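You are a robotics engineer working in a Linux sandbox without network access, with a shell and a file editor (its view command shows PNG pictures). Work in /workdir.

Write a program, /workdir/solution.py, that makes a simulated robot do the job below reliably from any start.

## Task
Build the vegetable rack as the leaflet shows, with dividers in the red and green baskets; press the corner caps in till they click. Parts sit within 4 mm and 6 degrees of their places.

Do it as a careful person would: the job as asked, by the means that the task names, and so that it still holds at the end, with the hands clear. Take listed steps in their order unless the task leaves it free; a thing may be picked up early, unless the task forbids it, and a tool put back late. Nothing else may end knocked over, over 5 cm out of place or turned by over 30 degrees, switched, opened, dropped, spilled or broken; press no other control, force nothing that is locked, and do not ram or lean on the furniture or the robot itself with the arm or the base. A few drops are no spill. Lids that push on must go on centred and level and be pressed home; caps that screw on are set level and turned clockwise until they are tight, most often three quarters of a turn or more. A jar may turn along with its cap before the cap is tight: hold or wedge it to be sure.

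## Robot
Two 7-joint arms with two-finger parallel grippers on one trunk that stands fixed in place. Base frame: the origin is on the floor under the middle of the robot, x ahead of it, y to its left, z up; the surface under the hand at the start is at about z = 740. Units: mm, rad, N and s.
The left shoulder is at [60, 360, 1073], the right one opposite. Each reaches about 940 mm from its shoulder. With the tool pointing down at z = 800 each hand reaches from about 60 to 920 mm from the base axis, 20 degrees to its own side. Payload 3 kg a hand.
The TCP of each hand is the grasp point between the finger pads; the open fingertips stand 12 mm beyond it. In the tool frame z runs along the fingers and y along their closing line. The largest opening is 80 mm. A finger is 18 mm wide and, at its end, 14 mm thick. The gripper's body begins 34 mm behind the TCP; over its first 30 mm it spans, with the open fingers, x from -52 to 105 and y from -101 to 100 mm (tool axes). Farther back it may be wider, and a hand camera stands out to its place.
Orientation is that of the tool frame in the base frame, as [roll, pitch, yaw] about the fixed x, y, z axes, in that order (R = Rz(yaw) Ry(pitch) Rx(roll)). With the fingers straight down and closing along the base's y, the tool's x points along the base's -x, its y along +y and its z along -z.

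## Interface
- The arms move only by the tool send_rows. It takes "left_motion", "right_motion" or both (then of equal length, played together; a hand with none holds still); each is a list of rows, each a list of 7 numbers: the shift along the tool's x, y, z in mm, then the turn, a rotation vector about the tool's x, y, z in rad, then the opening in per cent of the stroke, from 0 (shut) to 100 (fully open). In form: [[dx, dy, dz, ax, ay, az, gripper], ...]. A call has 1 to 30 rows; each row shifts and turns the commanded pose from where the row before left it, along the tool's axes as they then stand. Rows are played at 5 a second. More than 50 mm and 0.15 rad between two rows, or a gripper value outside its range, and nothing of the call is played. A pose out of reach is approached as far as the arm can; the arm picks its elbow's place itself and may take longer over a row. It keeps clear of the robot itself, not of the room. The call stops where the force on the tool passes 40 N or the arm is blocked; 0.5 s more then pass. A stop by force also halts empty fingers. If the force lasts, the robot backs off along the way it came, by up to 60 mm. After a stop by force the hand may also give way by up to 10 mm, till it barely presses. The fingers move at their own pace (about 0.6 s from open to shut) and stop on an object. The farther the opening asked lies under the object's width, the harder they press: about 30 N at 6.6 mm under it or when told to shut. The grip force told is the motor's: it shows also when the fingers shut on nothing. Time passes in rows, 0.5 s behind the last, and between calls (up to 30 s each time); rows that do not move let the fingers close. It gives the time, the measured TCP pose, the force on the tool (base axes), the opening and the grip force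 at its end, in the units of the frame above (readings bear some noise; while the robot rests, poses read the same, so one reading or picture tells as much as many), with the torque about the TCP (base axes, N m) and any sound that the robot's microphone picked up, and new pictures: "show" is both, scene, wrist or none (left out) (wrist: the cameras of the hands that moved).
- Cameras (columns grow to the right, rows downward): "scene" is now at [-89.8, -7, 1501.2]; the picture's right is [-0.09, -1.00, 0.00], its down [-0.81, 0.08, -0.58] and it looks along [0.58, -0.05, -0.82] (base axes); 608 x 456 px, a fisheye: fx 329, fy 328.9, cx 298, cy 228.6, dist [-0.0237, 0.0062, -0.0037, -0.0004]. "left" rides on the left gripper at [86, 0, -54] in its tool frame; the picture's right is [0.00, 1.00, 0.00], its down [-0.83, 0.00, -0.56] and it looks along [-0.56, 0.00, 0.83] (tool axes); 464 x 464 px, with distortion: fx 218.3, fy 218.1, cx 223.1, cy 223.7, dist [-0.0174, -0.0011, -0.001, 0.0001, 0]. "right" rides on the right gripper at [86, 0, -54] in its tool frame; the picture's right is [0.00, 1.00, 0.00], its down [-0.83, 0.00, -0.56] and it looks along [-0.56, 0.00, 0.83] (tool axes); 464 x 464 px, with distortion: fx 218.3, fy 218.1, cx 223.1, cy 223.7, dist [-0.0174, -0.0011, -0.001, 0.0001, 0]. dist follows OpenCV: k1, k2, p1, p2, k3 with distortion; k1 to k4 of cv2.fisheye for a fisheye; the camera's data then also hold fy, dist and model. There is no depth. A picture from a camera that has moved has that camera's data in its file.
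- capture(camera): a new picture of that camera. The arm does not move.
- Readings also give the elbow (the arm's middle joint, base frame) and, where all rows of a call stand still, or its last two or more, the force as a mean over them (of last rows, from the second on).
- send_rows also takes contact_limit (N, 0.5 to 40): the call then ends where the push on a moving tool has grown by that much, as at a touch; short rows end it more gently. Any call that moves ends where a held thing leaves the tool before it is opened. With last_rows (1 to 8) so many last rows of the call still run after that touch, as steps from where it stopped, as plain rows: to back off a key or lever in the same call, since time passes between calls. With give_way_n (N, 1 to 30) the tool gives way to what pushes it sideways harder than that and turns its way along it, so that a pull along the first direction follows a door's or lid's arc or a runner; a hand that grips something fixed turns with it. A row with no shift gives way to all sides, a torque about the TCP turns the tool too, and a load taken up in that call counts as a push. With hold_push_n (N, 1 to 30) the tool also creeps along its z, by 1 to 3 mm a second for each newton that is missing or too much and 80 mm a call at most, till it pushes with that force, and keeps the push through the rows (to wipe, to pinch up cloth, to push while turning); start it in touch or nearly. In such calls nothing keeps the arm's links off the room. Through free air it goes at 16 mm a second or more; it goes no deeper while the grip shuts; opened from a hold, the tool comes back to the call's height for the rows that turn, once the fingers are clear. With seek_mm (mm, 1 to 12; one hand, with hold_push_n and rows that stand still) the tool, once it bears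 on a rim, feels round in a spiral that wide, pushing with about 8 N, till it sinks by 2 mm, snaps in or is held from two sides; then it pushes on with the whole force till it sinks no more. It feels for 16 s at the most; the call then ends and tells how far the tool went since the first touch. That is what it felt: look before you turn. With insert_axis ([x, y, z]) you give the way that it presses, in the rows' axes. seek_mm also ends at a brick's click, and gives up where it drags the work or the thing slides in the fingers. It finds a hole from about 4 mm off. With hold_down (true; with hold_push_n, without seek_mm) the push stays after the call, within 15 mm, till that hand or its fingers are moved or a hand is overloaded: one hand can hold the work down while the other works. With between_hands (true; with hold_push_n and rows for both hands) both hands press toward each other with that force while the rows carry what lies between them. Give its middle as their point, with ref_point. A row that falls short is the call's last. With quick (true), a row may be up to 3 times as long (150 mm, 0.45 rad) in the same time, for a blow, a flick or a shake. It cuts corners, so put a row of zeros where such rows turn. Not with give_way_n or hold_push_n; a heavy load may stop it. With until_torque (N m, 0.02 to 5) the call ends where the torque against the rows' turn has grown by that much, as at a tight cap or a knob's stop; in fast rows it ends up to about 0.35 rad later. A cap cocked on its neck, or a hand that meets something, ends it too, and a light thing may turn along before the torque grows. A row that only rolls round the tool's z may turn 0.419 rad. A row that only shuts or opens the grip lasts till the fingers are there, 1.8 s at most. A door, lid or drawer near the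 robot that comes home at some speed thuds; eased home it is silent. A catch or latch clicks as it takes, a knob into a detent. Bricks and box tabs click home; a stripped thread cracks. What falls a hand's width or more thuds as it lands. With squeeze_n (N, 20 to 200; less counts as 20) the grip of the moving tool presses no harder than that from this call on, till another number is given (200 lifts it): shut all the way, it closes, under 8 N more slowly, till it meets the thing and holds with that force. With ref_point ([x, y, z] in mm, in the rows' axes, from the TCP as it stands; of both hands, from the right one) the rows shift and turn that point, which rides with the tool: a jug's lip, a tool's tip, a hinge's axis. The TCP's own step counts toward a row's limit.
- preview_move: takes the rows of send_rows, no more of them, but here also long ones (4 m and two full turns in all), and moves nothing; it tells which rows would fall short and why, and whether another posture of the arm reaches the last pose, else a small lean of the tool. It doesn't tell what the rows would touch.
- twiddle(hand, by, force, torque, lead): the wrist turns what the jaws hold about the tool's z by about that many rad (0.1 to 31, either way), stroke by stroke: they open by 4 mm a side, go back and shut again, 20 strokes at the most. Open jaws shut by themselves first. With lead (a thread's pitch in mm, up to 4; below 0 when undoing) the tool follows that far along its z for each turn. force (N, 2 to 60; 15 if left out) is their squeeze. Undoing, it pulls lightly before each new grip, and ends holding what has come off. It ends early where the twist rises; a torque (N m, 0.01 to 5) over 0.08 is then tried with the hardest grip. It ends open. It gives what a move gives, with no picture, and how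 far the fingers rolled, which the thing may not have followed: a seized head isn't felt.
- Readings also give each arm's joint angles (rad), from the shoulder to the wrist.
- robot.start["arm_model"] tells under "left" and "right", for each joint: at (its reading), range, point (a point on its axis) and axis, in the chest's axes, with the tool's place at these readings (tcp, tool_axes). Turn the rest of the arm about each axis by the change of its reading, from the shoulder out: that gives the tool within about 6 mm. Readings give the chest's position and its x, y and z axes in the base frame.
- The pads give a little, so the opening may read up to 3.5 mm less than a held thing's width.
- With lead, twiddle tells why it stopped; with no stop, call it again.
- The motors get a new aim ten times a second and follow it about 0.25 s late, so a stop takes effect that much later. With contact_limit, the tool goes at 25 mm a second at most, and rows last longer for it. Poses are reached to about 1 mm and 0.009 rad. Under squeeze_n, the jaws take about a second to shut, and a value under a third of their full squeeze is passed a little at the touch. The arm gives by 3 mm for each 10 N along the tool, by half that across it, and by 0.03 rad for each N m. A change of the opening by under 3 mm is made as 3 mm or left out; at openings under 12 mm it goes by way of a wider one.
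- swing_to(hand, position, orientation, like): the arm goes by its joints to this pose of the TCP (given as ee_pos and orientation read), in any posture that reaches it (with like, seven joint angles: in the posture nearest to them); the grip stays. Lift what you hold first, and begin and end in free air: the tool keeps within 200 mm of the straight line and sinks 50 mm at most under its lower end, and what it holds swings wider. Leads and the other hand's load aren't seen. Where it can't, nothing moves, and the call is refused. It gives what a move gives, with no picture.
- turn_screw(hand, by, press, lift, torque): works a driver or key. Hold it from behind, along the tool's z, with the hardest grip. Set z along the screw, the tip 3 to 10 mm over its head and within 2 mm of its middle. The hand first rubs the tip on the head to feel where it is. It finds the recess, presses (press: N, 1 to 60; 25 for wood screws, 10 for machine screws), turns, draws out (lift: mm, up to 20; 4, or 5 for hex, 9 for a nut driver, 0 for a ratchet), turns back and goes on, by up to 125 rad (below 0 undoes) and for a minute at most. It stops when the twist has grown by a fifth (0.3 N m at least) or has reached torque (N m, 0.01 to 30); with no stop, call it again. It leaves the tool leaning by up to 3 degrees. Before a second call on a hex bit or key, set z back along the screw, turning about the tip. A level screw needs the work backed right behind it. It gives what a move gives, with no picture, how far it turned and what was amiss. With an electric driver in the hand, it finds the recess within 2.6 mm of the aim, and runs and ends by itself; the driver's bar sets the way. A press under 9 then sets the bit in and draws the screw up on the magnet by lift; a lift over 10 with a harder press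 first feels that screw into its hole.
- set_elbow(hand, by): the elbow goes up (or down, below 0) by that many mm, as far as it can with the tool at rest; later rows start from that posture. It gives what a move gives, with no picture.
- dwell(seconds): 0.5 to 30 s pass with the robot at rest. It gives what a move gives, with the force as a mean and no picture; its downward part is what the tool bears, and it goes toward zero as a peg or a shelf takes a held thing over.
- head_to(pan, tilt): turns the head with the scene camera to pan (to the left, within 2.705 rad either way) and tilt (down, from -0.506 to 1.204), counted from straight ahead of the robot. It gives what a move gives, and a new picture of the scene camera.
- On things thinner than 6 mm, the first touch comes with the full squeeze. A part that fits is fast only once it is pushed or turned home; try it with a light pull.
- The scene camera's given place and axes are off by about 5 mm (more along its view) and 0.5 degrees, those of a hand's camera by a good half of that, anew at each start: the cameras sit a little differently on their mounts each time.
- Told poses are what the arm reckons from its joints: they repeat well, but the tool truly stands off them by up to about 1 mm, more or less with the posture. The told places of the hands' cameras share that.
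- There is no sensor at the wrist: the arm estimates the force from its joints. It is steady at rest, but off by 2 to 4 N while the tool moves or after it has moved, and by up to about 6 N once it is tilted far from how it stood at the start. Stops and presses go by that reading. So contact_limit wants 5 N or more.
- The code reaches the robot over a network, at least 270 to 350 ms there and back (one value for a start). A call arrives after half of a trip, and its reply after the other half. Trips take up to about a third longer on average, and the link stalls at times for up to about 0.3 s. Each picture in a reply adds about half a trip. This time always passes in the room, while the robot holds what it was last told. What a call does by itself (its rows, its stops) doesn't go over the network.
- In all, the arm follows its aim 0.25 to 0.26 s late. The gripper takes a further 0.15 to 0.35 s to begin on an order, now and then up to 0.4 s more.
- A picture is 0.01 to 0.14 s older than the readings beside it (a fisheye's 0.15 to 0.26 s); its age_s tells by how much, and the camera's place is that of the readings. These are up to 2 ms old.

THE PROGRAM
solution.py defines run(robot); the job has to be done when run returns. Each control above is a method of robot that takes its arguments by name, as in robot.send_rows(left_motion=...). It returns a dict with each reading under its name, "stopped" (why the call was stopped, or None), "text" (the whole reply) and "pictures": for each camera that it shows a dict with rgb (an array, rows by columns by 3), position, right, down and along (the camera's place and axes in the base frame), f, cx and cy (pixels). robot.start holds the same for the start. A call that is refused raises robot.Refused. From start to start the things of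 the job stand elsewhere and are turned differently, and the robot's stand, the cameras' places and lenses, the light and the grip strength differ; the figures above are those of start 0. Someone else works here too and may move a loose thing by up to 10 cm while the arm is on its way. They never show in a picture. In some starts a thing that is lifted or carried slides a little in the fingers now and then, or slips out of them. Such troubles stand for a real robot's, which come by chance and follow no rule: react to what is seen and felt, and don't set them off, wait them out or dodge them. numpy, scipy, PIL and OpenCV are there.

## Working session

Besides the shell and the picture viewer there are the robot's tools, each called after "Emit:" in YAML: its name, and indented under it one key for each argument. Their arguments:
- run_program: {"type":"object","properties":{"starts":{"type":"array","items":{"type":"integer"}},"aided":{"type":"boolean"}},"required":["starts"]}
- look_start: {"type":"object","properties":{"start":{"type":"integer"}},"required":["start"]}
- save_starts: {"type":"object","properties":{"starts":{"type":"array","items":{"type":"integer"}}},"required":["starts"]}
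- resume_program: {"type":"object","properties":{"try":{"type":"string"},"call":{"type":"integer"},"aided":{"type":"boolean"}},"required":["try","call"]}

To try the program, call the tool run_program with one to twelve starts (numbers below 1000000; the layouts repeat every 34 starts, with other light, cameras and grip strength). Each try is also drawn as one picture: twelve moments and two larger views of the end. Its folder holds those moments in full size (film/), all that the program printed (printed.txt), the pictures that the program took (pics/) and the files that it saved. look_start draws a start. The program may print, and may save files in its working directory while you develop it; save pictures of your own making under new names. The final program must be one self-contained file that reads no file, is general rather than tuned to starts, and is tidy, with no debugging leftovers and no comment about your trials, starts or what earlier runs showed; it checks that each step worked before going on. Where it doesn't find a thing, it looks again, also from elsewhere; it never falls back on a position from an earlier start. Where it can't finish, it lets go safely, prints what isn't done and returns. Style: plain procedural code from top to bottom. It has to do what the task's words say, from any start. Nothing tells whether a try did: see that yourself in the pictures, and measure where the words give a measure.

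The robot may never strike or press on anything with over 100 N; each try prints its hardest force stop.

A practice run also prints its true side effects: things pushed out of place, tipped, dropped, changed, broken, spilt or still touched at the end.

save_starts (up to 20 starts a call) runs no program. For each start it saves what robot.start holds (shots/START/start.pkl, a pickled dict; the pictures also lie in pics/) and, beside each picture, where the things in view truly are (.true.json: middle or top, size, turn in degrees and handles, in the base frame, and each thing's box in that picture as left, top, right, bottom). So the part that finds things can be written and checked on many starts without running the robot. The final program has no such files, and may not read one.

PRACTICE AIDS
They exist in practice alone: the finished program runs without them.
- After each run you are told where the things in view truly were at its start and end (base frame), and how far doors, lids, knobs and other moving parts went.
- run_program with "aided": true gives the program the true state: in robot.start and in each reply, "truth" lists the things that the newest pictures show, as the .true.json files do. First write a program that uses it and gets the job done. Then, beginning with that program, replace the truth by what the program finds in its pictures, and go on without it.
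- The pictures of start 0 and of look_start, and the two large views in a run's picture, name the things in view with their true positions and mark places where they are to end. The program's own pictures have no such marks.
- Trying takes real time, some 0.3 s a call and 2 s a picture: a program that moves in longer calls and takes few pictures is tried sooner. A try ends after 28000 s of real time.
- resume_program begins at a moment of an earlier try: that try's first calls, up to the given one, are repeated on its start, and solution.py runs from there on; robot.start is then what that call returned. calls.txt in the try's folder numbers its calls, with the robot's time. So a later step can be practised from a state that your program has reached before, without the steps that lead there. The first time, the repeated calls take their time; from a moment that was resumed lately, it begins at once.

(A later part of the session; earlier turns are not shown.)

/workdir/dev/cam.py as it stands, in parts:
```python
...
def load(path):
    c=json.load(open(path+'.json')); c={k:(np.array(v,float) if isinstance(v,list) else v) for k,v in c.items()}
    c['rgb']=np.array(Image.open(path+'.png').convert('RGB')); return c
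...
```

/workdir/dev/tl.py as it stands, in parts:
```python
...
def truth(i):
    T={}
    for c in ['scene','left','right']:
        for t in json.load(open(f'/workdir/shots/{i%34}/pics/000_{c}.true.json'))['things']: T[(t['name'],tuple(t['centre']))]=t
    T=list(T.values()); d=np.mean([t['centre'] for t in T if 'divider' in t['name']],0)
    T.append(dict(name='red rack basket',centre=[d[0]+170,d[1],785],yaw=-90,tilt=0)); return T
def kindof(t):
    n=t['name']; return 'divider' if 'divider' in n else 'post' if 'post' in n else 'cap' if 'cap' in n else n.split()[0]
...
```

```bash
cd /workdir/dev && cat c_arms.py d_survey.py z_debug.py
```

```text
# ---------------------------------------------------------------- the arms' geometry

SIDES = dict(left=1, right=-1)
DOWN = pose(turn=np.pi * Y)
HAND_CLOUD = np.vstack([box_points(solid, 14.0) for solid in HAND_BOXES])


def shoulder(hand):
    return np.array([60.0, SIDES[hand] * 360.0, 1073.0])


def hanging(position, yaw=0.0, lean=0.0):
    """A pose with the fingers pointing down, or leaning towards the camera's side."""
    return pose(position, yaw * Z) @ pose(turn=lean * Y) @ DOWN


def finger_cloud(width):
    return np.vstack([box_points(solid, 4.0) for solid in finger_boxes(width)])


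def wrist_centres(hand, poses):
    axis = poses[:, :3, 2]
    flange = poses[:, :3, 3] - 207 * axis
    back = shoulder(hand) - flange
    return flange + 88 * unit(back - (back * axis).sum(1, keepdims=True) * axis)


def stretch(hand, poses):
    return np.linalg.norm(wrist_centres(hand, poses) - shoulder(hand), axis=1)


def forearm_points(hand, poses):
    """Points along the forearm's axis, with the elbow up."""
    wrists, length = wrist_centres(hand, poses), stretch(hand, poses)[:, None]
    back = (shoulder(hand) - wrists) / length
    cosine = np.clip((length ** 2 + 393 ** 2 - 327 ** 2) / (2 * 393 * length), -1, 1)
    along = cosine * back + np.sqrt(1 - cosine ** 2) * unit(Z - back * back[:, 2:])
    return wrists[:, None] + along[:, None] * np.arange(0, 300, 60)[:, None]


def about_shoulder(hand, poses):
    """Poses as radius, bearing, height, the last joint's roll and the tool's lean (two numbers)."""
    x, y, _ = (poses[:, :3, 3] - shoulder(hand)).T
    bearing = np.arctan2(y, x)
    turns = Rotation.from_rotvec(-bearing[:, None] * Z) * Rotation.from_matrix(poses[:, :3, :3])
    axis = turns.apply(Z)
    lean = unit(np.cross(-Z, axis)) * np.arccos(np.clip(-axis[:, 2:], -1, 1))
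    ahead = (Rotation.from_rotvec(-lean) * turns).apply(-X)
    roll = (SIDES[hand] * np.arctan2(ahead[:, 1], ahead[:, 0]) + 3.93) % (2 * np.pi) - 3.93
    return np.column_stack([np.hypot(x, y), bearing, poses[:, 2, 3], roll, lean[:, :2]])


def arc(hand, start, goal):
    """Poses from start to goal round the shoulder, rolling the way that the last joint can."""
    a, b = about_shoulder(hand, np.array([start, goal]))
    count = int(np.linalg.norm((b - a) * [1, max(a[0], b[0]), 1, 280, 280, 280]) / 38) + 2
    return np.array([pose(shoulder(hand) * [1, 1, 0], bearing * Z) @ pose([radius, 0, z], [*lean, 0])
                     @ hanging([0, 0, 0], SIDES[hand] * roll)
                     for radius, bearing, z, roll, *lean in np.linspace(a, b, count)])


def within_reach(hand, T, pivot):
    """T, leaned about the pivot just enough to be easy for the arm."""
    axis = unit(np.cross(Z, T[:3, 3] - shoulder(hand)))
    poses = np.array([pose(pivot, lean * axis) @ shifted(T, -np.array(pivot))
                      for lean in sorted(span(0.7, 0.05), key=abs)])
    return poses[np.maximum(abs(stretch(hand, poses) - 475), 205).argmin()]


# ---------------------------------------------------------------- keeping clear

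MAP_CORNER, MAP_SIZE, MAP_CELL = np.array([0, -800]), (600, 800), 2.0


def map_cells(points):
    cells = np.round((points[..., :2] - MAP_CORNER) / MAP_CELL).astype(int)
    return tuple(np.moveaxis(np.clip(cells, 0, np.array(MAP_SIZE) - 1), -1, 0))


def add_to_map(heights, points):
    np.maximum.at(heights, map_cells(points), points[:, 2])


def relief(cell, skip=None):
    """A map of how high the things on the table stand."""
    heights = cell["fixtures"].copy()
    for part in cell["parts"]:
        if part is not skip:
            add_to_map(heights, apply(part["pose"], SHAPES[part["kind"]]["cloud"]))
    return heights


def backdrop(view, centre):
    """A map of the pale things that rise behind the board: the leaflet and the wall."""
    points = np.column_stack([grid(*map(range, MAP_SIZE)) * MAP_CELL + MAP_CORNER, np.full(np.prod(MAP_SIZE), TABLE)])
    paleness = sample(layers(view, "post")[0], project(view, points))
    usual = np.median(paleness[np.linalg.norm(points[:, :2] - centre[:2], axis=1) < 300])
    pale = ((paleness > usual + 1.6) & (points[:, 0] > centre[0] + 80)).reshape(MAP_SIZE).astype(np.uint8)
    pale = cv2.morphologyEx(pale, cv2.MORPH_OPEN, np.ones((5, 5)))
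    pale = cv2.morphologyEx(pale, cv2.MORPH_CLOSE, np.ones((35, 35)))
    return np.float32(pale * np.minimum(TABLE + 30 + 4 * MAP_CELL * np.cumsum(pale, axis=0), 1020))


def rise_needed(heights, points, margin):
    """How far each set of points has to rise to keep this margin from the map."""
    size = 2 * int(margin / MAP_CELL + 1) + 1
    grown = cv2.dilate(heights, cv2.getStructuringElement(cv2.MORPH_ELLIPSE, (size, size)))
    return (grown[map_cells(points)] + margin - points[..., 2]).max(1)


def carried(poses, cloud):
    return cloud @ poses[:, :3, :3].transpose(0, 2, 1) + poses[:, None, :3, 3]


def route(cell, hand, start, goal, load=None, held=None):
    """Poses from start to goal that keep the arm, and a load at its pose in the hand, above everything."""
    poses = arc(hand, start, goal)
    heights = np.maximum(relief(cell, load), HOLDER_TOP)
    cloud = [HAND_CLOUD, finger_cloud(50)] + ([apply(held, SHAPES[load["kind"]]["cloud"])] if load else [])
    needed = poses[:, 2, 3] + np.maximum(rise_needed(heights, carried(poses, np.vstack(cloud)), 22),
                                         rise_needed(heights, forearm_points(hand, poses), 85))
    ridge = np.minimum(np.maximum.accumulate(needed), np.maximum.accumulate(needed[::-1])[::-1])
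    poses[:, 2, 3] = np.maximum(poses[:, 2, 3], maximum_filter1d(ridge, 3))
    return [start, *poses, goal]


# ---------------------------------------------------------------- moving and looking

class Hitch(Exception):
    """A step went wrong in a way that calls for a fresh look and another try."""


def tool_pose(cell, hand):
    T = pose(cell["reading"][hand + "_ee_pos"])
    T[:3, :3] = Rotation.from_euler("xyz", cell["reading"][hand + "_orientation"]).as_matrix()
    return T


def jaw_width(cell, hand):
    return cell["reading"][hand + "_gripper_width"]


def rows_through(poses, opening, step=45.0, turn=0.145):
    rows = []
    for change in (inverse(A) @ B for A, B in zip(poses, poses[1:])):
        shift, spin = change[:3, 3], turn_of(change)
        count = int(np.ceil(max(np.linalg.norm(shift) / step, np.linalg.norm(spin) / turn) - 1e-3))
        rows += [[*Rotation.from_rotvec(-spin * k / count).apply(shift / count), *spin / count, opening / 0.8]
                 for k in range(count)]
    return np.array(rows).tolist()


def play(cell, hand, rows, **options):
    """Play the rows. Returns whether they ended at a touch; anything else that stops them is a hitch."""
    for first in range(0, len(rows), 30):
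        reading = cell["robot"].send_rows(**{hand + "_motion": rows[first:first + 30]}, show="none", **options)
        cell["reading"] = reading
        cell["clicks"] += len(re.findall("heard.*(snap|click)", reading["text"]))
        if reading["stopped"] and "contact" in reading["stopped"]:
            return True
        if reading["stopped"] or "out of reach" in reading["text"]:
            raise Hitch(f"the {hand} arm stopped: {reading['stopped'] or 'out of reach'}")
    return False


def follow(cell, hand, poses, step=45.0, **options):
    return play(cell, hand, rows_through([tool_pose(cell, hand), *poses], cell["opening"][hand], step), **options)


def lift(cell, hand, by, step=45.0, **options):
    return follow(cell, hand, [shifted(tool_pose(cell, hand), by * Z)], step, **options)


def set_jaws(cell, hand, opening):
    if opening != cell["opening"][hand]:
        cell["opening"][hand] = opening
        play(cell, hand, [[0, 0, 0, 0, 0, 0, opening / 0.8]])


def travel(cell, hand, goal, load=None, held=None):
    follow(cell, hand, route(cell, hand, tool_pose(cell, hand), goal, load, held))


def park(cell, hand):
    spot = hanging([400, SIDES[hand] * 490, 1120], SIDES[hand] * 0.3)
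    if distance(spot, tool_pose(cell, hand)) > 20:
        travel(cell, hand, spot)


def make_room(cell, hand):
    """Get the other arm out of this one's way."""
    park(cell, "left" if hand == "right" else "right")


def look(cell, camera):
    picture = cell["robot"].capture(camera=camera)["pictures"][camera]
    if camera == "scene":
        return make_view(picture)
    return make_view(picture, cell["mounts"][camera], tool_pose(cell, camera), jaw_width(cell, camera))


def look_from(cell, hand, T, target):
    """Go to the pose, or as near as is easy while still facing the target, and take a picture."""
    make_room(cell, hand)
    cell["opening"][hand] = 80
    travel(cell, hand, within_reach(hand, T, target))
    return look(cell, hand)


# ---------------------------------------------------------------- the survey

def survey(cell):
    """Find the kit's parts, and on the way find how each hand's camera really sits."""
    for hand in SIDES:
        park(cell, hand)
    cell["reading"] = cell["robot"].head_to(pan=0.0, tilt=0.9)
    scene = make_view(cell["reading"]["pictures"]["scene"])
    for kind in BASKETS:
        T, quality = detect([scene], kind, (300, 950, -600, 600), [BOARD], (), 1)[0]
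        cell["parts"].append(dict(kind=kind, pose=T))
    red = cell["parts"][0]
    cell["fixtures"] = backdrop(scene, red["pose"][:3, 3])
    add_to_map(cell["fixtures"], box_points(box(250, 480, -450, 450, 0, 0), 10.0) + [0, 0, 0])
    views = []
    for hand, side in SIDES.items():
        centre = red["pose"][:3, 3]
        near = [look_from(cell, hand, hanging(centre + offset, yaw), centre) for offset, yaw in
                (([-70, 50 * side, 210], 0), ([0, 0, 80], 0), ([0, 15 * side, 95], -side * np.pi / 2))]
        fits = []
        for view in near:
            T, quality = fit([view], "red", red["pose"], [15, 15, 6, 0.015, 0.015, 0.04])
            red["pose"] = T
            fits.append(T)
            print(hand, round(quality, 2), T[:3, 3].round(1))
        cell["mounts"][hand], red["pose"] = calibrate(near, fits)
        views += [dict(view, camera=view["camera"] @ cell["mounts"][hand]) for view in near]
        for offset, lean in (([-190, 170 * side, 210], 0.3), ([-90, 320 * side, 220], 0.1)):
            views.append(look_from(cell, hand, hanging(centre + offset, 0, lean), centre + offset - 270 * Z))
    return views


def run(robot):
    cell = dict(robot=robot, reading=robot.start, parts=[], clicks=0,
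                fixtures=np.zeros(MAP_SIZE, np.float32), opening=dict.fromkeys(SIDES, 80),
                mounts=dict.fromkeys(SIDES, np.eye(4)))
    cell["fixtures"][:] = 1020
    views = survey(cell)
    import pickle
    pickle.dump(dict(mounts=cell["mounts"], parts=cell["parts"], fixtures=cell["fixtures"].astype(np.int16)), open("survey.pkl", "wb"))


# ======== development only ========
import pickle as _pickle, time as _time
_LOG = open('log.txt', 'w'); _REC = []
def log(*a): print(*a, file=_LOG, flush=True)
np.set_printoptions(precision=2, suppress=True, linewidth=200)
class _Spy:
    def __init__(s, robot): s.r = robot; s.start = robot.start; s.Refused = robot.Refused; s.n = 0; s.last = robot.start
    def __getattr__(s, name):
        def call(**k):
            r = getattr(s.r, name)(**k); s.n += 1
            h = 'left' if 'left_motion' in k else 'right' if 'right_motion' in k else k.get('hand')
            extra = [l[:160] for l in r['text'].split('\n') if not l.startswith(('left_', 'right_', 'time', 'chest', 'head', 'truth', 'left joints', 'right joints', 'pictures'))]
            if 'left_ee_pos' in r: s.last = r
            if name == 'send_rows':
                log(s.n, h[0], len(k[h + '_motion']), k.get('contact_limit', ''), 't', r['time'], r[h + '_ee_pos'], r[h + '_orientation'], 'F', r[h + '_ft_force'], 'w', r[h + '_gripper_width'], 'q', np.array(r[h + '_joint angles']), *extra)
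            else: log(s.n, name, k.get('camera', ''), *extra[:2])
            for c in r.get('pictures', {}):
                _REC.append(dict(tag='', n=s.n, cam=c, truth=r.get('truth'), **{a: b for a, b in s.last.items() if a.startswith(('left_', 'right_'))}))
                _pickle.dump(_REC, open('rec.pkl', 'wb'))
            return r
        return call
_run = run
def run(robot):
    t = _time.time()
    try: _run(_Spy(robot))
    finally: log('cpu', _time.process_time(), 'real', _time.time() - t)
```

```bash
cd /workdir/dev && ls -la . ../runs ../v | head -120; cat tl.py; cat t10.py
```

```text
.:
total 168
drwxr-xr-x 2 agent agent  4096 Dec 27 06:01 .
drwxr-xr-x 9 agent agent  4096 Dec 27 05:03 ..
-rw-r--r-- 1 agent agent  7861 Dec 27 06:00 a_shapes.py
-rw-r--r-- 1 agent agent 16983 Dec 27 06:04 b_vision.py
-rw-r--r-- 1 agent agent  8753 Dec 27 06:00 c_arms.py
-rw-r--r-- 1 agent agent  1436 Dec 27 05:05 cam.py
-rw-r--r-- 1 agent agent  2065 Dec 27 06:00 d_survey.py
-rw-r--r-- 1 agent agent  1182 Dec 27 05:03 e1.py
-rw-r--r-- 1 agent agent  1242 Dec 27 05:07 e2.py
-rw-r--r-- 1 agent agent  2873 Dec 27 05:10 e3.py
-rw-r--r-- 1 agent agent   971 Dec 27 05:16 e4.py
-rw-r--r-- 1 agent agent  4899 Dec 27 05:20 e5.py
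-rw-r--r-- 1 agent agent  1563 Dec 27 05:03 lib0.py
-rw-r--r-- 1 agent agent  2562 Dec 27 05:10 lib1.py
-rwxr-xr-x 1 agent agent   107 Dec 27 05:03 mk.sh
-rw-r--r-- 1 agent agent   455 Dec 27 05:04 mont.py
-rw-r--r-- 1 agent agent  2125 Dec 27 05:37 mounts.pkl
-rw-r--r-- 1 agent agent   375 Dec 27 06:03 o1.txt
-rw-r--r-- 1 agent agent  3673 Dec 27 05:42 o2.txt
-rw-r--r-- 1 agent agent   477 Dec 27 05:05 t1.py
-rw-r--r-- 1 agent agent  1177 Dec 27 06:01 t10.py
-rw-r--r-- 1 agent agent   469 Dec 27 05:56 t11.py
-rw-r--r-- 1 agent agent  1385 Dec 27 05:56 t12.py
-rw-r--r-- 1 agent agent   934 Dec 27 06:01 t13.py
-rw-r--r-- 1 agent agent  3986 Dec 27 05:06 t2.py
-rw-r--r-- 1 agent agent  1900 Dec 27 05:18 t3.py
-rw-r--r-- 1 agent agent   980 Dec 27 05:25 t4.py
-rw-r--r-- 1 agent agent   676 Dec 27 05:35 t5.py
-rw-r--r-- 1 agent agent   496 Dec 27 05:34 t6.py
-rw-r--r-- 1 agent agent   383 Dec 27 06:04 t7.py
-rw-r--r-- 1 agent agent  1679 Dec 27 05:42 t8.py
-rw-r--r-- 1 agent agent  1447 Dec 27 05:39 t9.py
-rw-r--r-- 1 agent agent  2618 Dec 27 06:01 tl.py
-rw-r--r-- 1 agent agent  1573 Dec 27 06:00 z_debug.py

../runs:
total 60
drwxr-xr-x 15 agent agent 4096 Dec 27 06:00 .
drwxr-xr-x  9 agent agent 4096 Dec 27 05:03 ..
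drwxr-xr-x  3 agent agent 4096 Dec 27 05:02 003_start8
drwxr-xr-x  4 agent agent 4096 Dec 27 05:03 004_start0
drwxr-xr-x  4 agent agent 4096 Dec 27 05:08 005_start0
drwxr-xr-x  4 agent agent 4096 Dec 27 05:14 006_start0
drwxr-xr-x  4 agent agent 4096 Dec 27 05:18 007_start0
drwxr-xr-x  4 agent agent 4096 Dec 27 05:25 008_start1
drwxr-xr-x  4 agent agent 4096 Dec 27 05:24 008_start10
drwxr-xr-x  4 agent agent 4096 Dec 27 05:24 008_start11
drwxr-xr-x  4 agent agent 4096 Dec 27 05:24 008_start14
drwxr-xr-x  4 agent agent 4096 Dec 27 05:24 008_start2
drwxr-xr-x  4 agent agent 4096 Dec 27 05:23 008_start6
drwxr-xr-x  4 agent agent 4096 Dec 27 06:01 009_start20
drwxr-xr-x  4 agent agent 4096 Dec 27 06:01 009_start3

../v:
total 17384
drwxr-xr-x 2 agent agent    4096 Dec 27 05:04 .
drwxr-xr-x 9 agent agent    4096 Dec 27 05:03 ..
-rw-r--r-- 1 agent agent  291731 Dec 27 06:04 a.png
-rw-r--r-- 1 agent agent 3312198 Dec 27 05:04 b.png
-rw-r--r-- 1 agent agent 1090125 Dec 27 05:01 leaf.png
-rw-r--r-- 1 agent agent 4252257 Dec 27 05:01 m0.png
-rw-r--r-- 1 agent agent 4780689 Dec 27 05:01 m1.png
-rw-r--r-- 1 agent agent 4047932 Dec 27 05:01 m2.png
import os; os.environ["OMP_NUM_THREADS"]=os.environ["OPENBLAS_NUM_THREADS"]="1"
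import json,glob,pickle,os,time
from PIL import Image
for f in ('a_shapes.py','b_vision.py'): exec(open('/workdir/dev/'+f).read())
np.set_printoptions(precision=2,suppress=True,linewidth=170)
def loadpic(path):
    c=json.load(open(path+'.json')); c['rgb']=np.array(Image.open(path+'.png').convert('RGB')); return c
def toolpose(r,h):
    T=np.eye(4);T[:3,:3]=Rotation.from_euler('xyz',r[h+'_orientation']).as_matrix();T[:3,3]=r[h+'_ee_pos'];return T
def records(run):
    rec=pickle.load(open(run+'/rec.pkl','rb')); files=sorted(f[:-5] for f in glob.glob(run+'/pics/*.json'))[3:]
    assert len(files)==len(rec),(len(files),len(rec))
    for r,f in zip(rec,files): r['file']=f; r['cam']=f.split('_')[-1]
    return rec
def recview(r,mount=np.eye(4)):
    h=r['cam']; p=loadpic(r['file'])
    return make_view(p) if h=='scene' else make_view(p,mount,toolpose(r,h),r[h+'_gripper_width'])
def truth(i):
    T={}
    for c in ['scene','left','right']:
        for t in json.load(open(f'/workdir/shots/{i%34}/pics/000_{c}.true.json'))['things']: T[(t['name'],tuple(t['centre']))]=t
    T=list(T.values()); d=np.mean([t['centre'] for t in T if 'divider' in t['name']],0)
    T.append(dict(name='red rack basket',centre=[d[0]+170,d[1],785],yaw=-90,tilt=0)); return T
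def kindof(t):
    n=t['name']; return 'divider' if 'divider' in n else 'post' if 'post' in n else 'cap' if 'cap' in n else n.split()[0]
def truepose(t):
    k=kindof(t); c=np.array(t['centre'],float); y=np.radians(t['yaw'])
    if k in BASKETS: return pose(c+[0,0,25],[0,0,y])
    if k=='divider': return pose(c,[0,0,y+np.pi/2])
    if k=='cap': return pose(c-[0,0,1.5])
    return pose(c)
def draw(view,items,s=2,win=1.5):
    im=cv2.resize((view['rgb']*(0.6+0.4*view['clear'][...,None])).astype(np.uint8),None,fx=s,fy=s,interpolation=cv2.INTER_CUBIC)
    for kind,T in items:
        P,n,_,o,c=edge_offsets(view,kind,T,win,())
        for uv,oo,cc in zip(project(view,P),o,c):
            cv2.circle(im,tuple(np.round((uv+.5)*s-.5).astype(int)),1,(0,255,255) if abs(oo)<.9 and cc>.5 else (255,0,255),-1)
    return im
def sheet(ims,cols,out='/workdir/v/a.png'):
    h=max(i.shape[0] for i in ims);w=max(i.shape[1] for i in ims);W=np.zeros((h*((len(ims)+cols-1)//cols),w*cols,3),np.uint8)
    for k,i in enumerate(ims):W[(k//cols)*h:(k//cols)*h+i.shape[0],(k%cols)*w:(k%cols)*w+i.shape[1]]=i
    Image.fromarray(W).save(out)
def alltruth(R,n=11):
    T={}
    for r in R[:n]:
        for t in r['truth'] or []: T[(t['name'],tuple(t['centre']))]=t
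    return list(T.values())
from tl import *
import sys
def report(s,k,found,t):
    TT=[x for x in TR if kindof(x)==k]
    out=[]
    for T,q in found:
        x=min(TT,key=lambda x:distance(T,truepose(x)),default=None); d=distance(T,truepose(x)) if x else 999
        out.append(f'{q:.2f}:{d:.1f}'+(f"[{np.degrees(np.arccos(T[2,2])):.0f}/{x['tilt']}]" if T[2,2]<.99 or x['tilt'] else '') if d<15 else f'{q:.2f}@({T[0,3]:.0f},{T[1,3]:.0f},{T[2,3]:.0f},{T[2,2]:.1f})')
    print(s,k,len(TT),f'{time.time()-t:.1f}s',*out)
for run in sys.argv[1:]:
    R=records(run); S=pickle.load(open(run+'/survey.pkl','rb')); TR=alltruth(R); s=run.split('_')[-1]
    V=[recview(r,S['mounts'][r['cam']]) for r in R[1:11]]
    others=[]; rx,ry=S['parts'][0]['pose'][:2,3]
    for p in S['parts'][:3]:
        x,y=p['pose'][:2,3];t=time.time()
        f=detect(V,p['kind'],(x-20,x+20,y-20,y+20),[BOARD],(),1); report(s,p['kind'],f,t); others.append(dict(kind=p['kind'],pose=f[0][0]))
    for k,n in (('divider',4),('post',8),('cap',4)):
        t=time.time(); f=detect(V,k,(200,rx+130,ry-500,ry+500),[BOARD,TABLE] if k=='cap' else [BOARD],others,n+1); report(s,k,f,t)
        others+=[dict(kind=k,pose=T) for T,q in f[:n]]
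```

```bash
cd /workdir/dev && cat e5.py lib1.py; ls ../start0/pics ../runs/009_start3 ../runs/009_start3/pics; cat ../runs/009_start3/log.txt | cut -c1-220
```

```text
D=down()
REC=[]
W={}
def A(*a): return np.array(a,float)
def note(tag):
    r=S['last']; REC.append(dict(tag=tag,n=S['n'],cams={c:p['position'] for c,p in r['pictures'].items()},**{k:v for k,v in r.items() if k not in('pictures','text','arm_model')}))
    pickle.dump(REC,open('rec.pkl','wb'))
def find(name,near):
    T=[t for t in S['last']['truth'] if name in t['name']]
    return min(T,key=lambda t:np.linalg.norm(A(*t['centre'])-near)) if T else None
def inhand(h,name,tag):
    p,R=pose(h); t=find(name,p)
    if t: log('INHAND',tag,name,np.round(R.T@(A(*t['centre'])-p),1),t['yaw'],t['tilt'],'w',S['last'][h+'_gripper_width'])
def park(h):
    p,_=S[h+'c']; go(h,[max(p[0],400),p[1],max(p[2],1000)]); go(h,[430,430 if h=='left' else -430,1100],D,g=100)
def divider(h,y,y2,top):
    x=W['x']-170;y+=W['y'];y2+=W['y'];x2=W['x']
    go(h,[max(x,400),y,top+90],D,g=30);go(h,[x,y,850],D,show='wrist');note('pre divider')
    go(h,[x,y,820],D);go(h,[x,y,798],D,step=10)
    still(h,1,g=0)
    go(h,[x,y,top+80],D,step=25)
    go(h,[x2,y2,top+80],D);go(h,[x2,y2,top+52],D,step=10,show='wrist',hold=1);note('hover divider');inhand(h,'divider','hover')
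    go(h,[x2,y2,top-5],D,step=5,contact_limit=8);log('SEAT divider',round(pose(h)[0][2]-top,1))
    still(h,1,g=30); go(h,[x2,y2,top+90],D)
def post(h,x,y,x2,y2,top):
    x+=W['x'];x2+=W['x'];y+=W['y'];y2+=W['y']
    go(h,[x,y,S[h+'c'][0][2]],D,g=55)
    go(h,[x,y,875],D,show='wrist');note('pre post');go(h,[x,y,824],D,step=10)
    still(h,1,g=0)
    go(h,[x,y,top+170],D,step=35)
    go(h,[x2,y2,top+170],D);go(h,[x2,y2,top+90],D);go(h,[x2,y2,top+80],D,step=5,hold=1,show='wrist');note('hover post');inhand(h,'post','hover')
    go(h,[x2,y2,top+45],D,step=5,contact_limit=8);log('SEAT post',round(pose(h)[0][2]-top,1))
    still(h,1,g=55); go(h,[x2,y2,top+170],D)
def basket(h,top,name):
    sg=1 if h=='right' else -1; yaw2=sg*np.pi/2; t=W[name]
    for k in range(2):
        yaw=(np.radians(t['yaw'])-sg*1.2+np.pi/2)%np.pi-np.pi/2+sg*1.2
        p=A(*t['centre'][:2],0)+rz(yaw)@A(0,sg*66.2,0); R=down(yaw);R2=down(yaw2)
        go(h,p+[0,0,max(1000,S[h+'c'][0][2])],R,g=40); go(h,p+[0,0,890],R,show='wrist');note('pre '+name)
        t2=find(name,p) or t
        if t2['centre']==t['centre']: break
        log('MOVED',name,t['centre'],t['yaw'],t2['centre'],t2['yaw']); t=t2
    go(h,p+[0,0,t['centre'][2]+13],R,step=10)
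    still(h,1,g=0)
    go(h,p+[0,0,top+150],R,step=25)
    q=A(W['x']-66.2,W['y'],0)
    go(h,q+[0,0,top+150],R2,step=30);go(h,q+[0,0,top+126],R2,step=5,hold=1,show='wrist');note('hover '+name);inhand(h,name,'hover')
    go(h,q+[0,0,top+90],R2,step=3,contact_limit=8);log('SEAT',name,round(pose(h)[0][2]-top,1))
    still(h,1,g=40); go(h,q+[0,0,top+200],R2,show='wrist');note('after '+name)
def cap(h,t,x2,y2,top):
    x,y,z=t['centre'];x2+=W['x'];y2+=W['y']
    if np.hypot(x-60,y-360)<270 or t['tilt'] or (abs(x-W['x'])<130 and abs(y-W['y'])<240): return
    go(h,[max(x,400),y,1100],D,g=55);go(h,[max(x,400),y,820],D)
    go(h,[x,y,810],D,show='wrist');note('pre cap');t2=find('cap',A(x,y,z))
    if t2['centre']!=t['centre']: log('MOVED cap',t['centre'],t2['centre']);go(h,[max(x,400),y,810],D);go(h,[max(x,400),y,1100],D);return
    go(h,[x,y,z+13],D,step=10)
    still(h,1,g=0)
    go(h,[x,y,800],D);go(h,[max(x,400),y,810],D);go(h,[max(x,400),y,1100],D)
    go(h,[x2,y2,1100],D);go(h,[x2,y2,top+45],D);go(h,[x2,y2,top+32],D,step=5,hold=1,show='wrist');note('hover cap');inhand(h,'cap','hover')
    go(h,[x2,y2,top+5],D,step=3,contact_limit=6);log('SEAT cap',round(pose(h)[0][2]-top,1))
    p=S[h+'c'][0]
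    go(h,p-[0,0,10],D,step=2,hold=1)
    go(h,p,D);still(h,1,g=55);go(h,[x2,y2,1100],D)
def run(robot):
    init(robot); r='right';l='left'; T=robot.start['truth']
    d=np.mean([t['centre'] for t in T if 'divider' in t['name']],0); W['x'],W['y']=d[0]+170,d[1]; X,Y=W['x'],W['y']
    for n in('yellow','green'): W[n]=find(n,d)
    caps=[t for t in T if 'cap' in t['name']]
    park(l);park(r)
    S['last']=robot.head_to(pan=0.,tilt=0.9);note('scene')
    for h,sg in((l,1),(r,-1)):
        go(h,[X-60,Y+sg*260,1060],down(0,0.3),show='wrist');note('over')
        go(h,[X,Y,880],D,show='wrist');note('cal')
        go(h,[X,Y,880],down(-sg*np.pi/2),show='wrist');note('cal')
        go(h,[X+20,Y,880],down(0,0.5),show='wrist');note('cal')
        if h==l: park(h)
    go(r,[X,Y,950],D)
    divider(r,-25,-36.3,810);divider(r,25,36.3,810)
    post(r,-135,-150,58,-103,810);post(r,-205,-150,-58,-103,810);park(r)
    go(l,[400,Y+280,1000]);post(l,-135,215,58,103,810);post(l,-135,150,-58,103,810)
    basket(l,810,'yellow')
    post(l,-205,150,58,103,920);post(l,-205,215,-58,103,920);park(l)
    post(r,-135,-215,58,-103,920);post(r,-205,-215,-58,-103,920)
    basket(r,920,'green')
    divider(r,-75,-36.3,1030);divider(r,75,36.3,1030);park(r)
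    for t,c in zip(caps,(58,-58)): cap(l,t,c,103,1030)
    park(l)
import numpy as np, time, pickle
from scipy.spatial.transform import Rotation as Rot
DOWN = np.array([[-1.,0,0],[0,1,0],[0,0,-1]])
S = {}
LOG=open('log.txt','w')
def log(*a): print(*a,file=LOG,flush=True)
def rz(a): return Rot.from_rotvec([0,0,a]).as_matrix()
def down(yaw=0., pitch=0.):
    return rz(yaw) @ Rot.from_rotvec([0,pitch,0]).as_matrix() @ DOWN
def pose(h):
    r=S['last']; return np.array(r[h+'_ee_pos'],float), Rot.from_euler('xyz', r[h+'_orientation']).as_matrix()
def rows_between(p0,R0,p1,R1,g,step=45.,turn=0.14,n=None):
    w=Rot.from_matrix(R0.T@R1).as_rotvec()
    n=n or max(1,int(np.ceil(max(np.linalg.norm(p1-p0)/step,np.linalg.norm(w)/turn))))
    rows=[];R=R0;dR=Rot.from_rotvec(w/n).as_matrix()
    for i in range(n):
        rows.append([*map(float,R.T@(p1-p0)/n),*map(float,w/n),float(g)]);R=R@dR
    return rows
def send(h,rows,**k):
    r=S['robot'].send_rows(**{h+'_motion':rows},**k);S['last']=r;S['n']+=1
    extra=[l for l in r['text'].split('\n') if not l.startswith(('left_','right_','time','chest','head','truth','left joints','right joints','pictures'))]
    p,R=pose(h)
    log(S['n'],h[0],'t',r['time'],'p',p,'rot',np.round(Rot.from_matrix(R@DOWN.T).as_rotvec(),3),'F',r[h+'_ft_force'],'w',r[h+'_gripper_width'],r[h+'_finger_force'],*[e[:200].replace('; the commanded pose now lies on the row\'s line, as far along as the tool got','') for e in extra])
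    return r
def go(h,p,R=None,g=None,step=45.,show=None,hold=0,**k):
    p0,R0=S[h+'c']; R=R0 if R is None else R; p=np.array(p,float)
    if g is not None: S[h+'g']=g
    rows=rows_between(p0,R0,np.array(p,float),R,S[h+'g'],step)+[[0,0,0,0,0,0,float(S[h+'g'])]]*hold
    while len(rows)>30:
        send(h,rows[:30],**k);rows=rows[30:]
    if show: k['show']=show
    log('  go',np.round(p,1),k)
    r=send(h,rows,**k)
    m,Rm=pose(h)
    if r['stopped']:
        d=(p-p0)/np.linalg.norm(p-p0); p=p0+d*((m-p0)@d)
    log('       err',np.round(m-p,1),np.round(Rot.from_matrix(Rm@R.T).as_rotvec()*1000))
    S[h+'c']=(p,R)
    return r
def resync(h): S[h+'c']=pose(h)
def still(h,n=1,g=None,**k):
    if g is not None: S[h+'g']=g
    log('  still',n,g,k)
    return send(h,[[0,0,0,0,0,0,float(S[h+'g'])]]*n,**k)
def init(robot):
    S['robot']=robot;S['last']=robot.start;S['leftg']=S['rightg']=100;S['n']=0;resync('left');resync('right')
def truth(name,near=None):
    for t in S['last'].get('truth',[]):
        if name in t['name'] and (near is None or np.linalg.norm(np.array(t['centre'][:2])-near[:2])<30): log('    T',t['name'],t['centre'],t['yaw'],t['tilt'])
../runs/009_start3:
calls.txt
film
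film.png
log.txt
pics
printed.txt
rec.pkl
solution.py
survey.pkl

../runs/009_start3/pics:
000_left.json
000_left.png
000_right.json
000_right.png
000_scene.json
000_scene.png
004_scene.json
004_scene.png
007_left.json
007_left.png
009_left.json
009_left.png
012_left.json
012_left.png
015_left.json
015_left.png
017_left.json
017_left.png
021_right.json
021_right.png
024_right.json
024_right.png
027_right.json
027_right.png
030_right.json
030_right.png
032_right.json
032_right.png

../start0/pics:
000_left.json
000_left.png
000_right.json
000_right.png
000_scene.json
000_scene.png
1 l 10  t 2.8 [399.8, 489.7, 1119.8] [-3.138, -0.002, -2.84] F [1.1, -1.4, 1.2] w 80.0 q [-0.11 -0.63 -0.22  2.52 -0.13  1.24  0.06]
2 r 11  t 6.0 [399.9, -490.4, 1119.3] [3.14, 0.002, 2.842] F [-0.1, 0.4, -1.2] w 80.0 q [-0.08 -0.63 -0.25  2.52 -0.15  1.23  0.07]
3 head_to 
4 l 19  t 15.4 [749.0, 80.3, 1021.1] [3.135, 0.004, 3.14] F [0.2, -1.4, 0.7] w 80.0 q [ 0.34  0.69  0.07  1.19 -0.05  1.27  0.41]
5 capture left taken
6 l 5  t 17.9 [801.7, 36.7, 887.9] [-3.035, 0.227, -3.133] F [2.2, 0.1, 1.5] w 80.0 q [ 0.36  0.93  0.07  1.19 -0.07  0.77  0.44]
7 capture left taken
8 l 12  t 21.7 [803.6, 53.1, 901.9] [2.953, 0.075, 1.564] F [1.4, 0.5, -0.5] w 80.0 q [ 0.18  0.94  0.33  1.15 -0.34  0.89 -1.03]
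9 capture left taken
10 l 14  t 34.8 [630.1, 201.2, 1019.7] [-3.138, -0.298, -3.136] F [1.6, -1.4, 0.1] w 80.0 q [0.12 0.35 0.15 1.69 0.03 1.39 0.26]
11 capture left taken
12 l 6  t 37.4 [731.2, 349.9, 1029.9] [-3.141, -0.108, 3.133] F [-0.1, -2.3, 0.8] w 80.0 q [-0.03  0.48  0.05  1.48 -0.02  1.29  0.02]
13 capture left taken
14 l 11  t 41.1 [398.9, 488.3, 1118.8] [3.138, 0.008, -2.838] F [1.5, -0.5, 0.5] w 80.0 q [-0.24 -0.63 -0.1   2.54 -0.07  1.22  0.  ]
15 r 20  t 46.0 [740.1, -34.6, 1015.2] [3.124, 0.04, 3.139] F [0.0, 1.1, -1.8] w 80.0 q [ 0.4   0.7   0.07  1.19 -0.05  1.21  0.47]
16 capture right taken
17 r 5  t 48.5 [795.3, 9.5, 887.0] [2.976, 0.314, 3.115] F [-1.4, 1.0, 0.1] w 80.0 q [ 0.43  0.94  0.06  1.22 -0.07  0.63  0.5 ]
18 capture right taken
19 r 12  t 52.3 [794.9, -5.7, 897.4] [-2.866, 0.131, -1.545] F [-0.8, 0.6, -0.1] w 80.0 q [ 0.22  0.95  0.34  1.2  -0.37  0.74 -0.96]
20 capture right taken
21 r 14  t 65.9 [628.1, -148.4, 1020.4] [-3.136, -0.3, 3.131] F [0.1, 0.0, -1.7] w 80.0 q [0.18 0.4  0.17 1.62 0.04 1.41 0.35]
22 capture right taken
23 r 6  t 68.5 [730.5, -298.7, 1029.4] [3.135, -0.106, -3.134] F [-1.0, 1.1, -1.8] w 80.0 q [ 0.03  0.49  0.07  1.47 -0.02  1.29  0.1 ]
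24 capture right taken
cpu 23.769636286 real 47.34476161003113
```

View /workdir/start0/pics/000_scene.png

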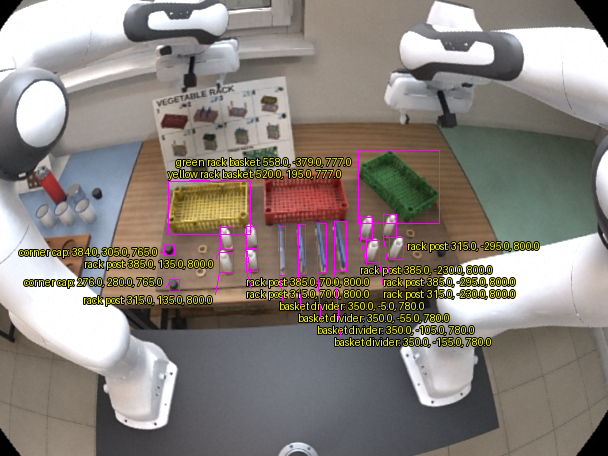

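View /workdir/v/leaf.png

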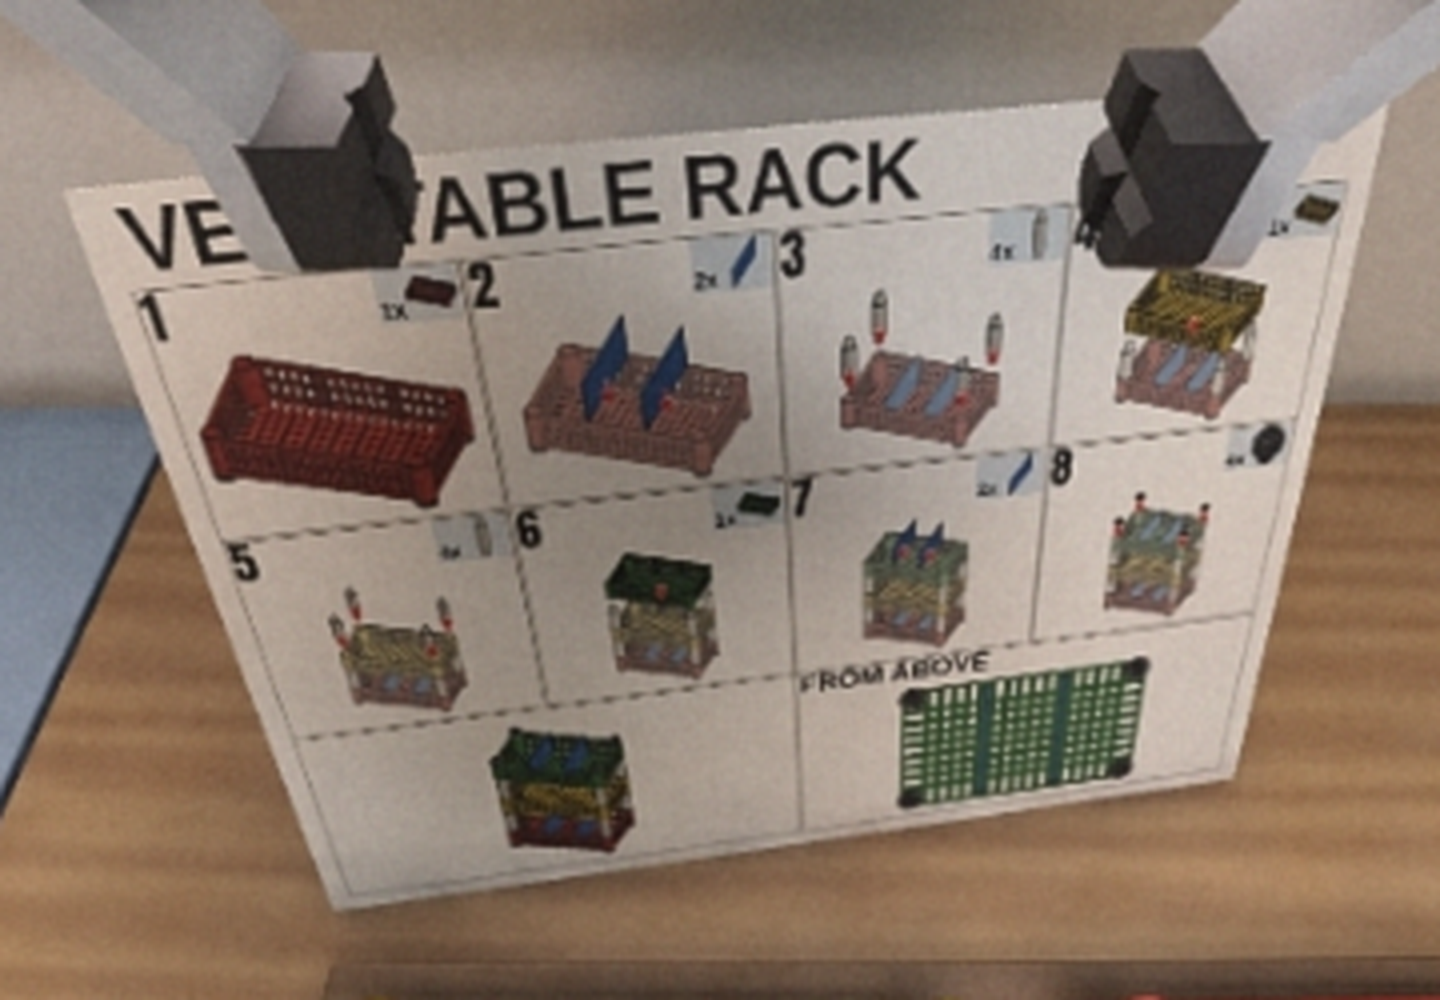

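```bash
cd /workdir/dev && cat > t14.py <<'E'
from tl import *
for i in range(34):
    T=truth(i); red=T[-1]; rx,ry=red['centre'][:2]
    s=f'{i} R({rx:.0f},{ry:.0f})'
    for t in T[:-1]:
        k=kindof(t)
        if k in('yellow','green'): s+=f" {k[0]}({t['centre'][0]-rx:.0f},{t['centre'][1]-ry:.0f},{t['yaw']:.0f}{'T' if t['tilt'] else ''})"
    s+=' caps'
    for t in T[:-1]:
        if kindof(t)=='cap': s+=f" ({t['centre'][0]-rx:.0f},{t['centre'][1]-ry:.0f},{t['centre'][2]:.0f}{'T' if t['tilt'] else ''})"
    print(s)
print(json.load(open('/workdir/shots/0/pics/000_scene.true.json')).keys())
print(set(t['name'] for i in range(34) for t in truth(i)))
E
python3 t14.py; cat ../runs/008_start1/log.txt | sed -n 20,75p | cut -c1-200
```

```text
0 R(520,-80) y(0,275,-90) g(38,-299,-152) caps (-136,385,765) (-244,360,765)
1 R(620,20) y(0,275,-90) g(71,-317,-145) caps (-268,215,753) (-135,354,765)
2 R(570,-30) y(-1,302,-78) g(13,-336,93) caps (-179,334,765) (-167,278,765)
3 R(820,20) y(35,335,-85) g(54,-284,136) caps (-81,378,765) (-180,355,765)
4 R(520,70) y(0,275,-90) g(26,-327,98) caps (-249,154,765) (-217,371,765)
5 R(520,70) y(0,275,-90) g(71,-342,83) caps (-98,269,765) (-266,80,753)
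6 R(620,-80) y(25,305,-99) g(60,-338,-50) caps (-248,234,765) (-181,389,765)
7 R(670,-30) y(9,313,-116) g(57,-320,96) caps (-158,385,765) (-235,345,765)
8 R(620,-80) y(0,275,-90) g(23,-319,-140) caps (-229,362,765) (-127,330,765)
9 R(520,-30) y(-2,345,-105) g(48,-250,28) caps (-259,182,753) (-228,318,765)
10 R(520,70) y(28,304,77) g(86,-303,57) caps (-217,363,765) (-121,338,765)
11 R(570,20) y(0,275,-90) g(70,-328,-134) caps (-116,342,765) (-264,47,753)
12 R(670,-30) y(0,275,-90) g(-4,-361,-102) caps (-265,348,753) (-95,112,765)
13 R(620,70) y(0,275,-90) g(78,-293,72) caps (-265,306,753) (-171,355,765)
14 R(570,20) y(25,337,-83) g(37,-332,58) caps (-230,255,765) (-265,302,753)
15 R(670,-30) y(0,275,-90) g(48,-252,-164) caps (-248,185,765) (100,151,753)
16 R(520,20) y(0,275,-90) g(6,-326,88) caps (-123,334,765) (-264,301,753)
17 R(520,-30) y(0,275,-90) g(20,-361,100) caps (-122,316,765) (-267,170,753)
18 R(520,-30) y(46,352,-93) g(43,-342,-135) caps (46,182,765) (-204,325,765)
19 R(570,-30) y(0,275,-90) g(-8,-254,83) caps (-217,312,765) (-105,352,765)
20 R(570,20) y(-16,330,98) g(41,-339,48) caps (-236,265,765) (-265,318,751T)
21 R(620,-80) y(18,356,81) g(22,-364,4) caps (-167,331,765) (-263,274,753)
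22 R(520,-80) y(-12,371,-6) g(24,-348,67) caps (-167,255,765) (-265,-32,753)
23 R(570,-30) y(0,275,-90) g(62,-227,174) caps (-101,340,765) (-220,326,765)
24 R(620,70) y(0,275,-90) g(68,-335,179) caps (-168,324,765) (-230,310,765)
25 R(570,-30) y(0,275,-90) g(7,-306,101) caps (-203,378,765) (-266,237,751T)
26 R(520,-80) y(-6,288,-100) g(36,-277,146) caps (-270,265,753) (-239,109,765)
27 R(720,20) y(7,318,-107) g(19,-254,-99) caps (-182,284,765) (-190,108,765)
28 R(520,-80) y(0,275,-90) g(41,-348,12) caps (-267,352,753) (-185,331,765)
29 R(620,-80) y(0,275,-90) g(52,-258,30) caps (-154,108,765) (-145,273,765)
30 R(570,-30) y(0,275,-90) g(101,-279,-28T) caps (-240,281,765) (-140,378,765)
31 R(520,70) y(-34,362,-18) g(18,-294,77) caps (99,174,753) (-270,65,753)
32 R(570,70) y(0,275,-90) g(62,-289,153) caps (-175,345,765) (-123,321,765)
33 R(520,70) y(44,338,91) g(-16,-297,87) caps (-267,295,753) (-217,328,765)
dict_keys(['time_s', 'things'])
{'red rack basket', 'yellow rack basket', 'basket divider', 'green rack basket', 'rack post', 'corner cap'}
7 l t 15.8 p [619.7  19.7 879.8] rot [ 1.000e-03  2.000e-03 -1.571e+00] F [-0.2, -0.6, -0.2] w 80.1 0.0
       err [-0.3 -0.3 -0.2] [2. 1. 0.]
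  go [640.  20. 880.] {'show': 'wrist'}
8 l t 19.3 p [639.5  19.5 879.7] rot [0.004 0.503 0.006] F [0.2, -2.0, 1.1] w 80.1 0.0
       err [-0.5 -0.5 -0.3] [5. 3. 5.]
  go [ 640.   20. 1000.] {}
9 l t 21.0 p [639.6  19.4 999.6] rot [0.001 0.501 0.003] F [-0.4, -1.5, 0.8] w 80.1 0.1
       err [-0.4 -0.6 -0.4] [1. 1. 3.]
  go [ 430.  430. 1100.] {}
10 l t 24.1 p [ 429.8  429.9 1099.2] rot [-0.    -0.002 -0.006] F [1.1, -0.8, -0.8] w 80.1 0.0
       err [-0.2 -0.1 -0.8] [-0. -2. -6.]
  go [ 560. -240. 1060.] {'show': 'wrist'}
11 r t 26.2 p [ 560.2 -240.1 1060.5] rot [-0.001  0.303 -0.001] F [-1.3, -0.4, 0.1] w 80.1 0.1
       err [ 0.2 -0.1  0.5] [-2.  3. -1.]
  go [620.  20. 880.] {'show': 'wrist'}
12 r t 29.0 p [620.3  19.8 879.5] rot [-0.002  0.004 -0.004] F [-1.5, 0.2, -0.8] w 80.1 0.1
       err [ 0.3 -0.2 -0.5] [-2.  4. -4.]
  go [620.  20. 880.] {'show': 'wrist'}
13 r t 32.4 p [620.5  19.6 879.2] rot [-0.004  0.004  1.573] F [-1.1, 0.6, -0.7] w 80.1 0.1
       err [ 0.5 -0.4 -0.8] [-5. -0.  2.]
  go [640.  20. 880.] {'show': 'wrist'}
14 r t 35.9 p [640.2  20.2 879.6] rot [-0.005  0.501 -0.004] F [-1.2, 0.9, -0.7] w 80.1 0.2
       err [ 0.2  0.2 -0.4] [-6.  1. -2.]
  go [620.  20. 950.] {}
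15 r t 37.7 p [620.2  19.7 949.1] rot [-0.002  0.    -0.006] F [-1.7, -0.2, -0.6] w 80.1 0.0
       err [ 0.2 -0.3 -0.9] [-2.  0. -6.]
  go [450.  -5. 900.] {}
16 r t 39.4 p [449.2  -5.7 899.4] rot [ 0.004 -0.009 -0.004] F [-0.5, 0.1, 0.2] w 23.6 0.0
       err [-0.8 -0.7 -0.6] [ 4. -9. -4.]
  go [450.  -5. 850.] {'show': 'wrist'}
17 r t 40.8 p [450.3  -5.2 849.9] rot [-0.001 -0.004 -0.002] F [-2.4, -0.9, 0.4] w 23.6 0.2
       err [ 0.3 -0.2 -0.1] [-1. -4. -2.]
  go [450.  -5. 820.] {}
18 r t 42.1 p [450.2  -4.6 819.2] rot [-0.001 -0.004 -0.004] F [-1.3, -0.5, -0.5] w 23.6 0.1
       err [ 0.2  0.4 -0.8] [-1. -4. -4.]
  go [450.  -5. 798.] {}
19 r t 43.7 p [450.2  -5.4 797.6] rot [-0.001 -0.004 -0.004] F [-1.5, -1.0, -0.4] w 23.6 0.1
       err [ 0.2 -0.4 -0.4] [-1. -4. -4.]
  still 1 0 {}
20 r t 45.2 p [450.1  -5.1 797.5] rot [ 0.002 -0.004 -0.002] F [-1.3, 0.1, -0.2] w 3.4 45.0
  go [450.  -5. 890.] {}
21 r t 46.9 p [450.   -4.4 889.8] rot [-0.001 -0.004 -0.004] F [-1.1, -1.0, -1.1] w 3.4 45.3
       err [ 0.   0.6 -0.2] [-1. -4. -4.]
  go [620.  -16.3 890. ] {}
22 r t 48.8 p [620.2 -16.3 889.8] rot [-0.001 -0.005 -0.004] F [-1.4, 0.8, -0.4] w 3.4 44.8
       err [ 0.2 -0.  -0.2] [-1. -5. -4.]
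  go [620.  -16.3 862. ] {'show': 'wrist'}
23 r t 50.6 p [619.9 -15.9 861.9] rot [-0.001 -0.004 -0.004] F [-1.0, -1.0, 0.0] w 3.4 45.0
       err [-0.1  0.4 -0.1] [-1. -4. -4.]
INHAND hover divider [-0.  -0.1 17.9] -90.0 0 w 3.4
  go [620.  -16.3 805. ] {'contact_limit': 8}
24 r t 54.3 p [620.5 -15.4 809.7] rot [-0.001 -0.004 -0.002] F [-0.4, 0.1, -0.4] w 3.4 44.8 stopped in row 12 (right hand): the force on the tool changed by as much as was asked
       err [0.5 0.9 0. ] [-1. -4. -2.]
SEAT divider -0.3
  still 1 30 {}
25 r t 55.8 p [620.7 -16.4 809.7] rot [-0.001 -0.004 -0.004] F [-1.6, 0.0, -0.8] w 24.5 0.0
```

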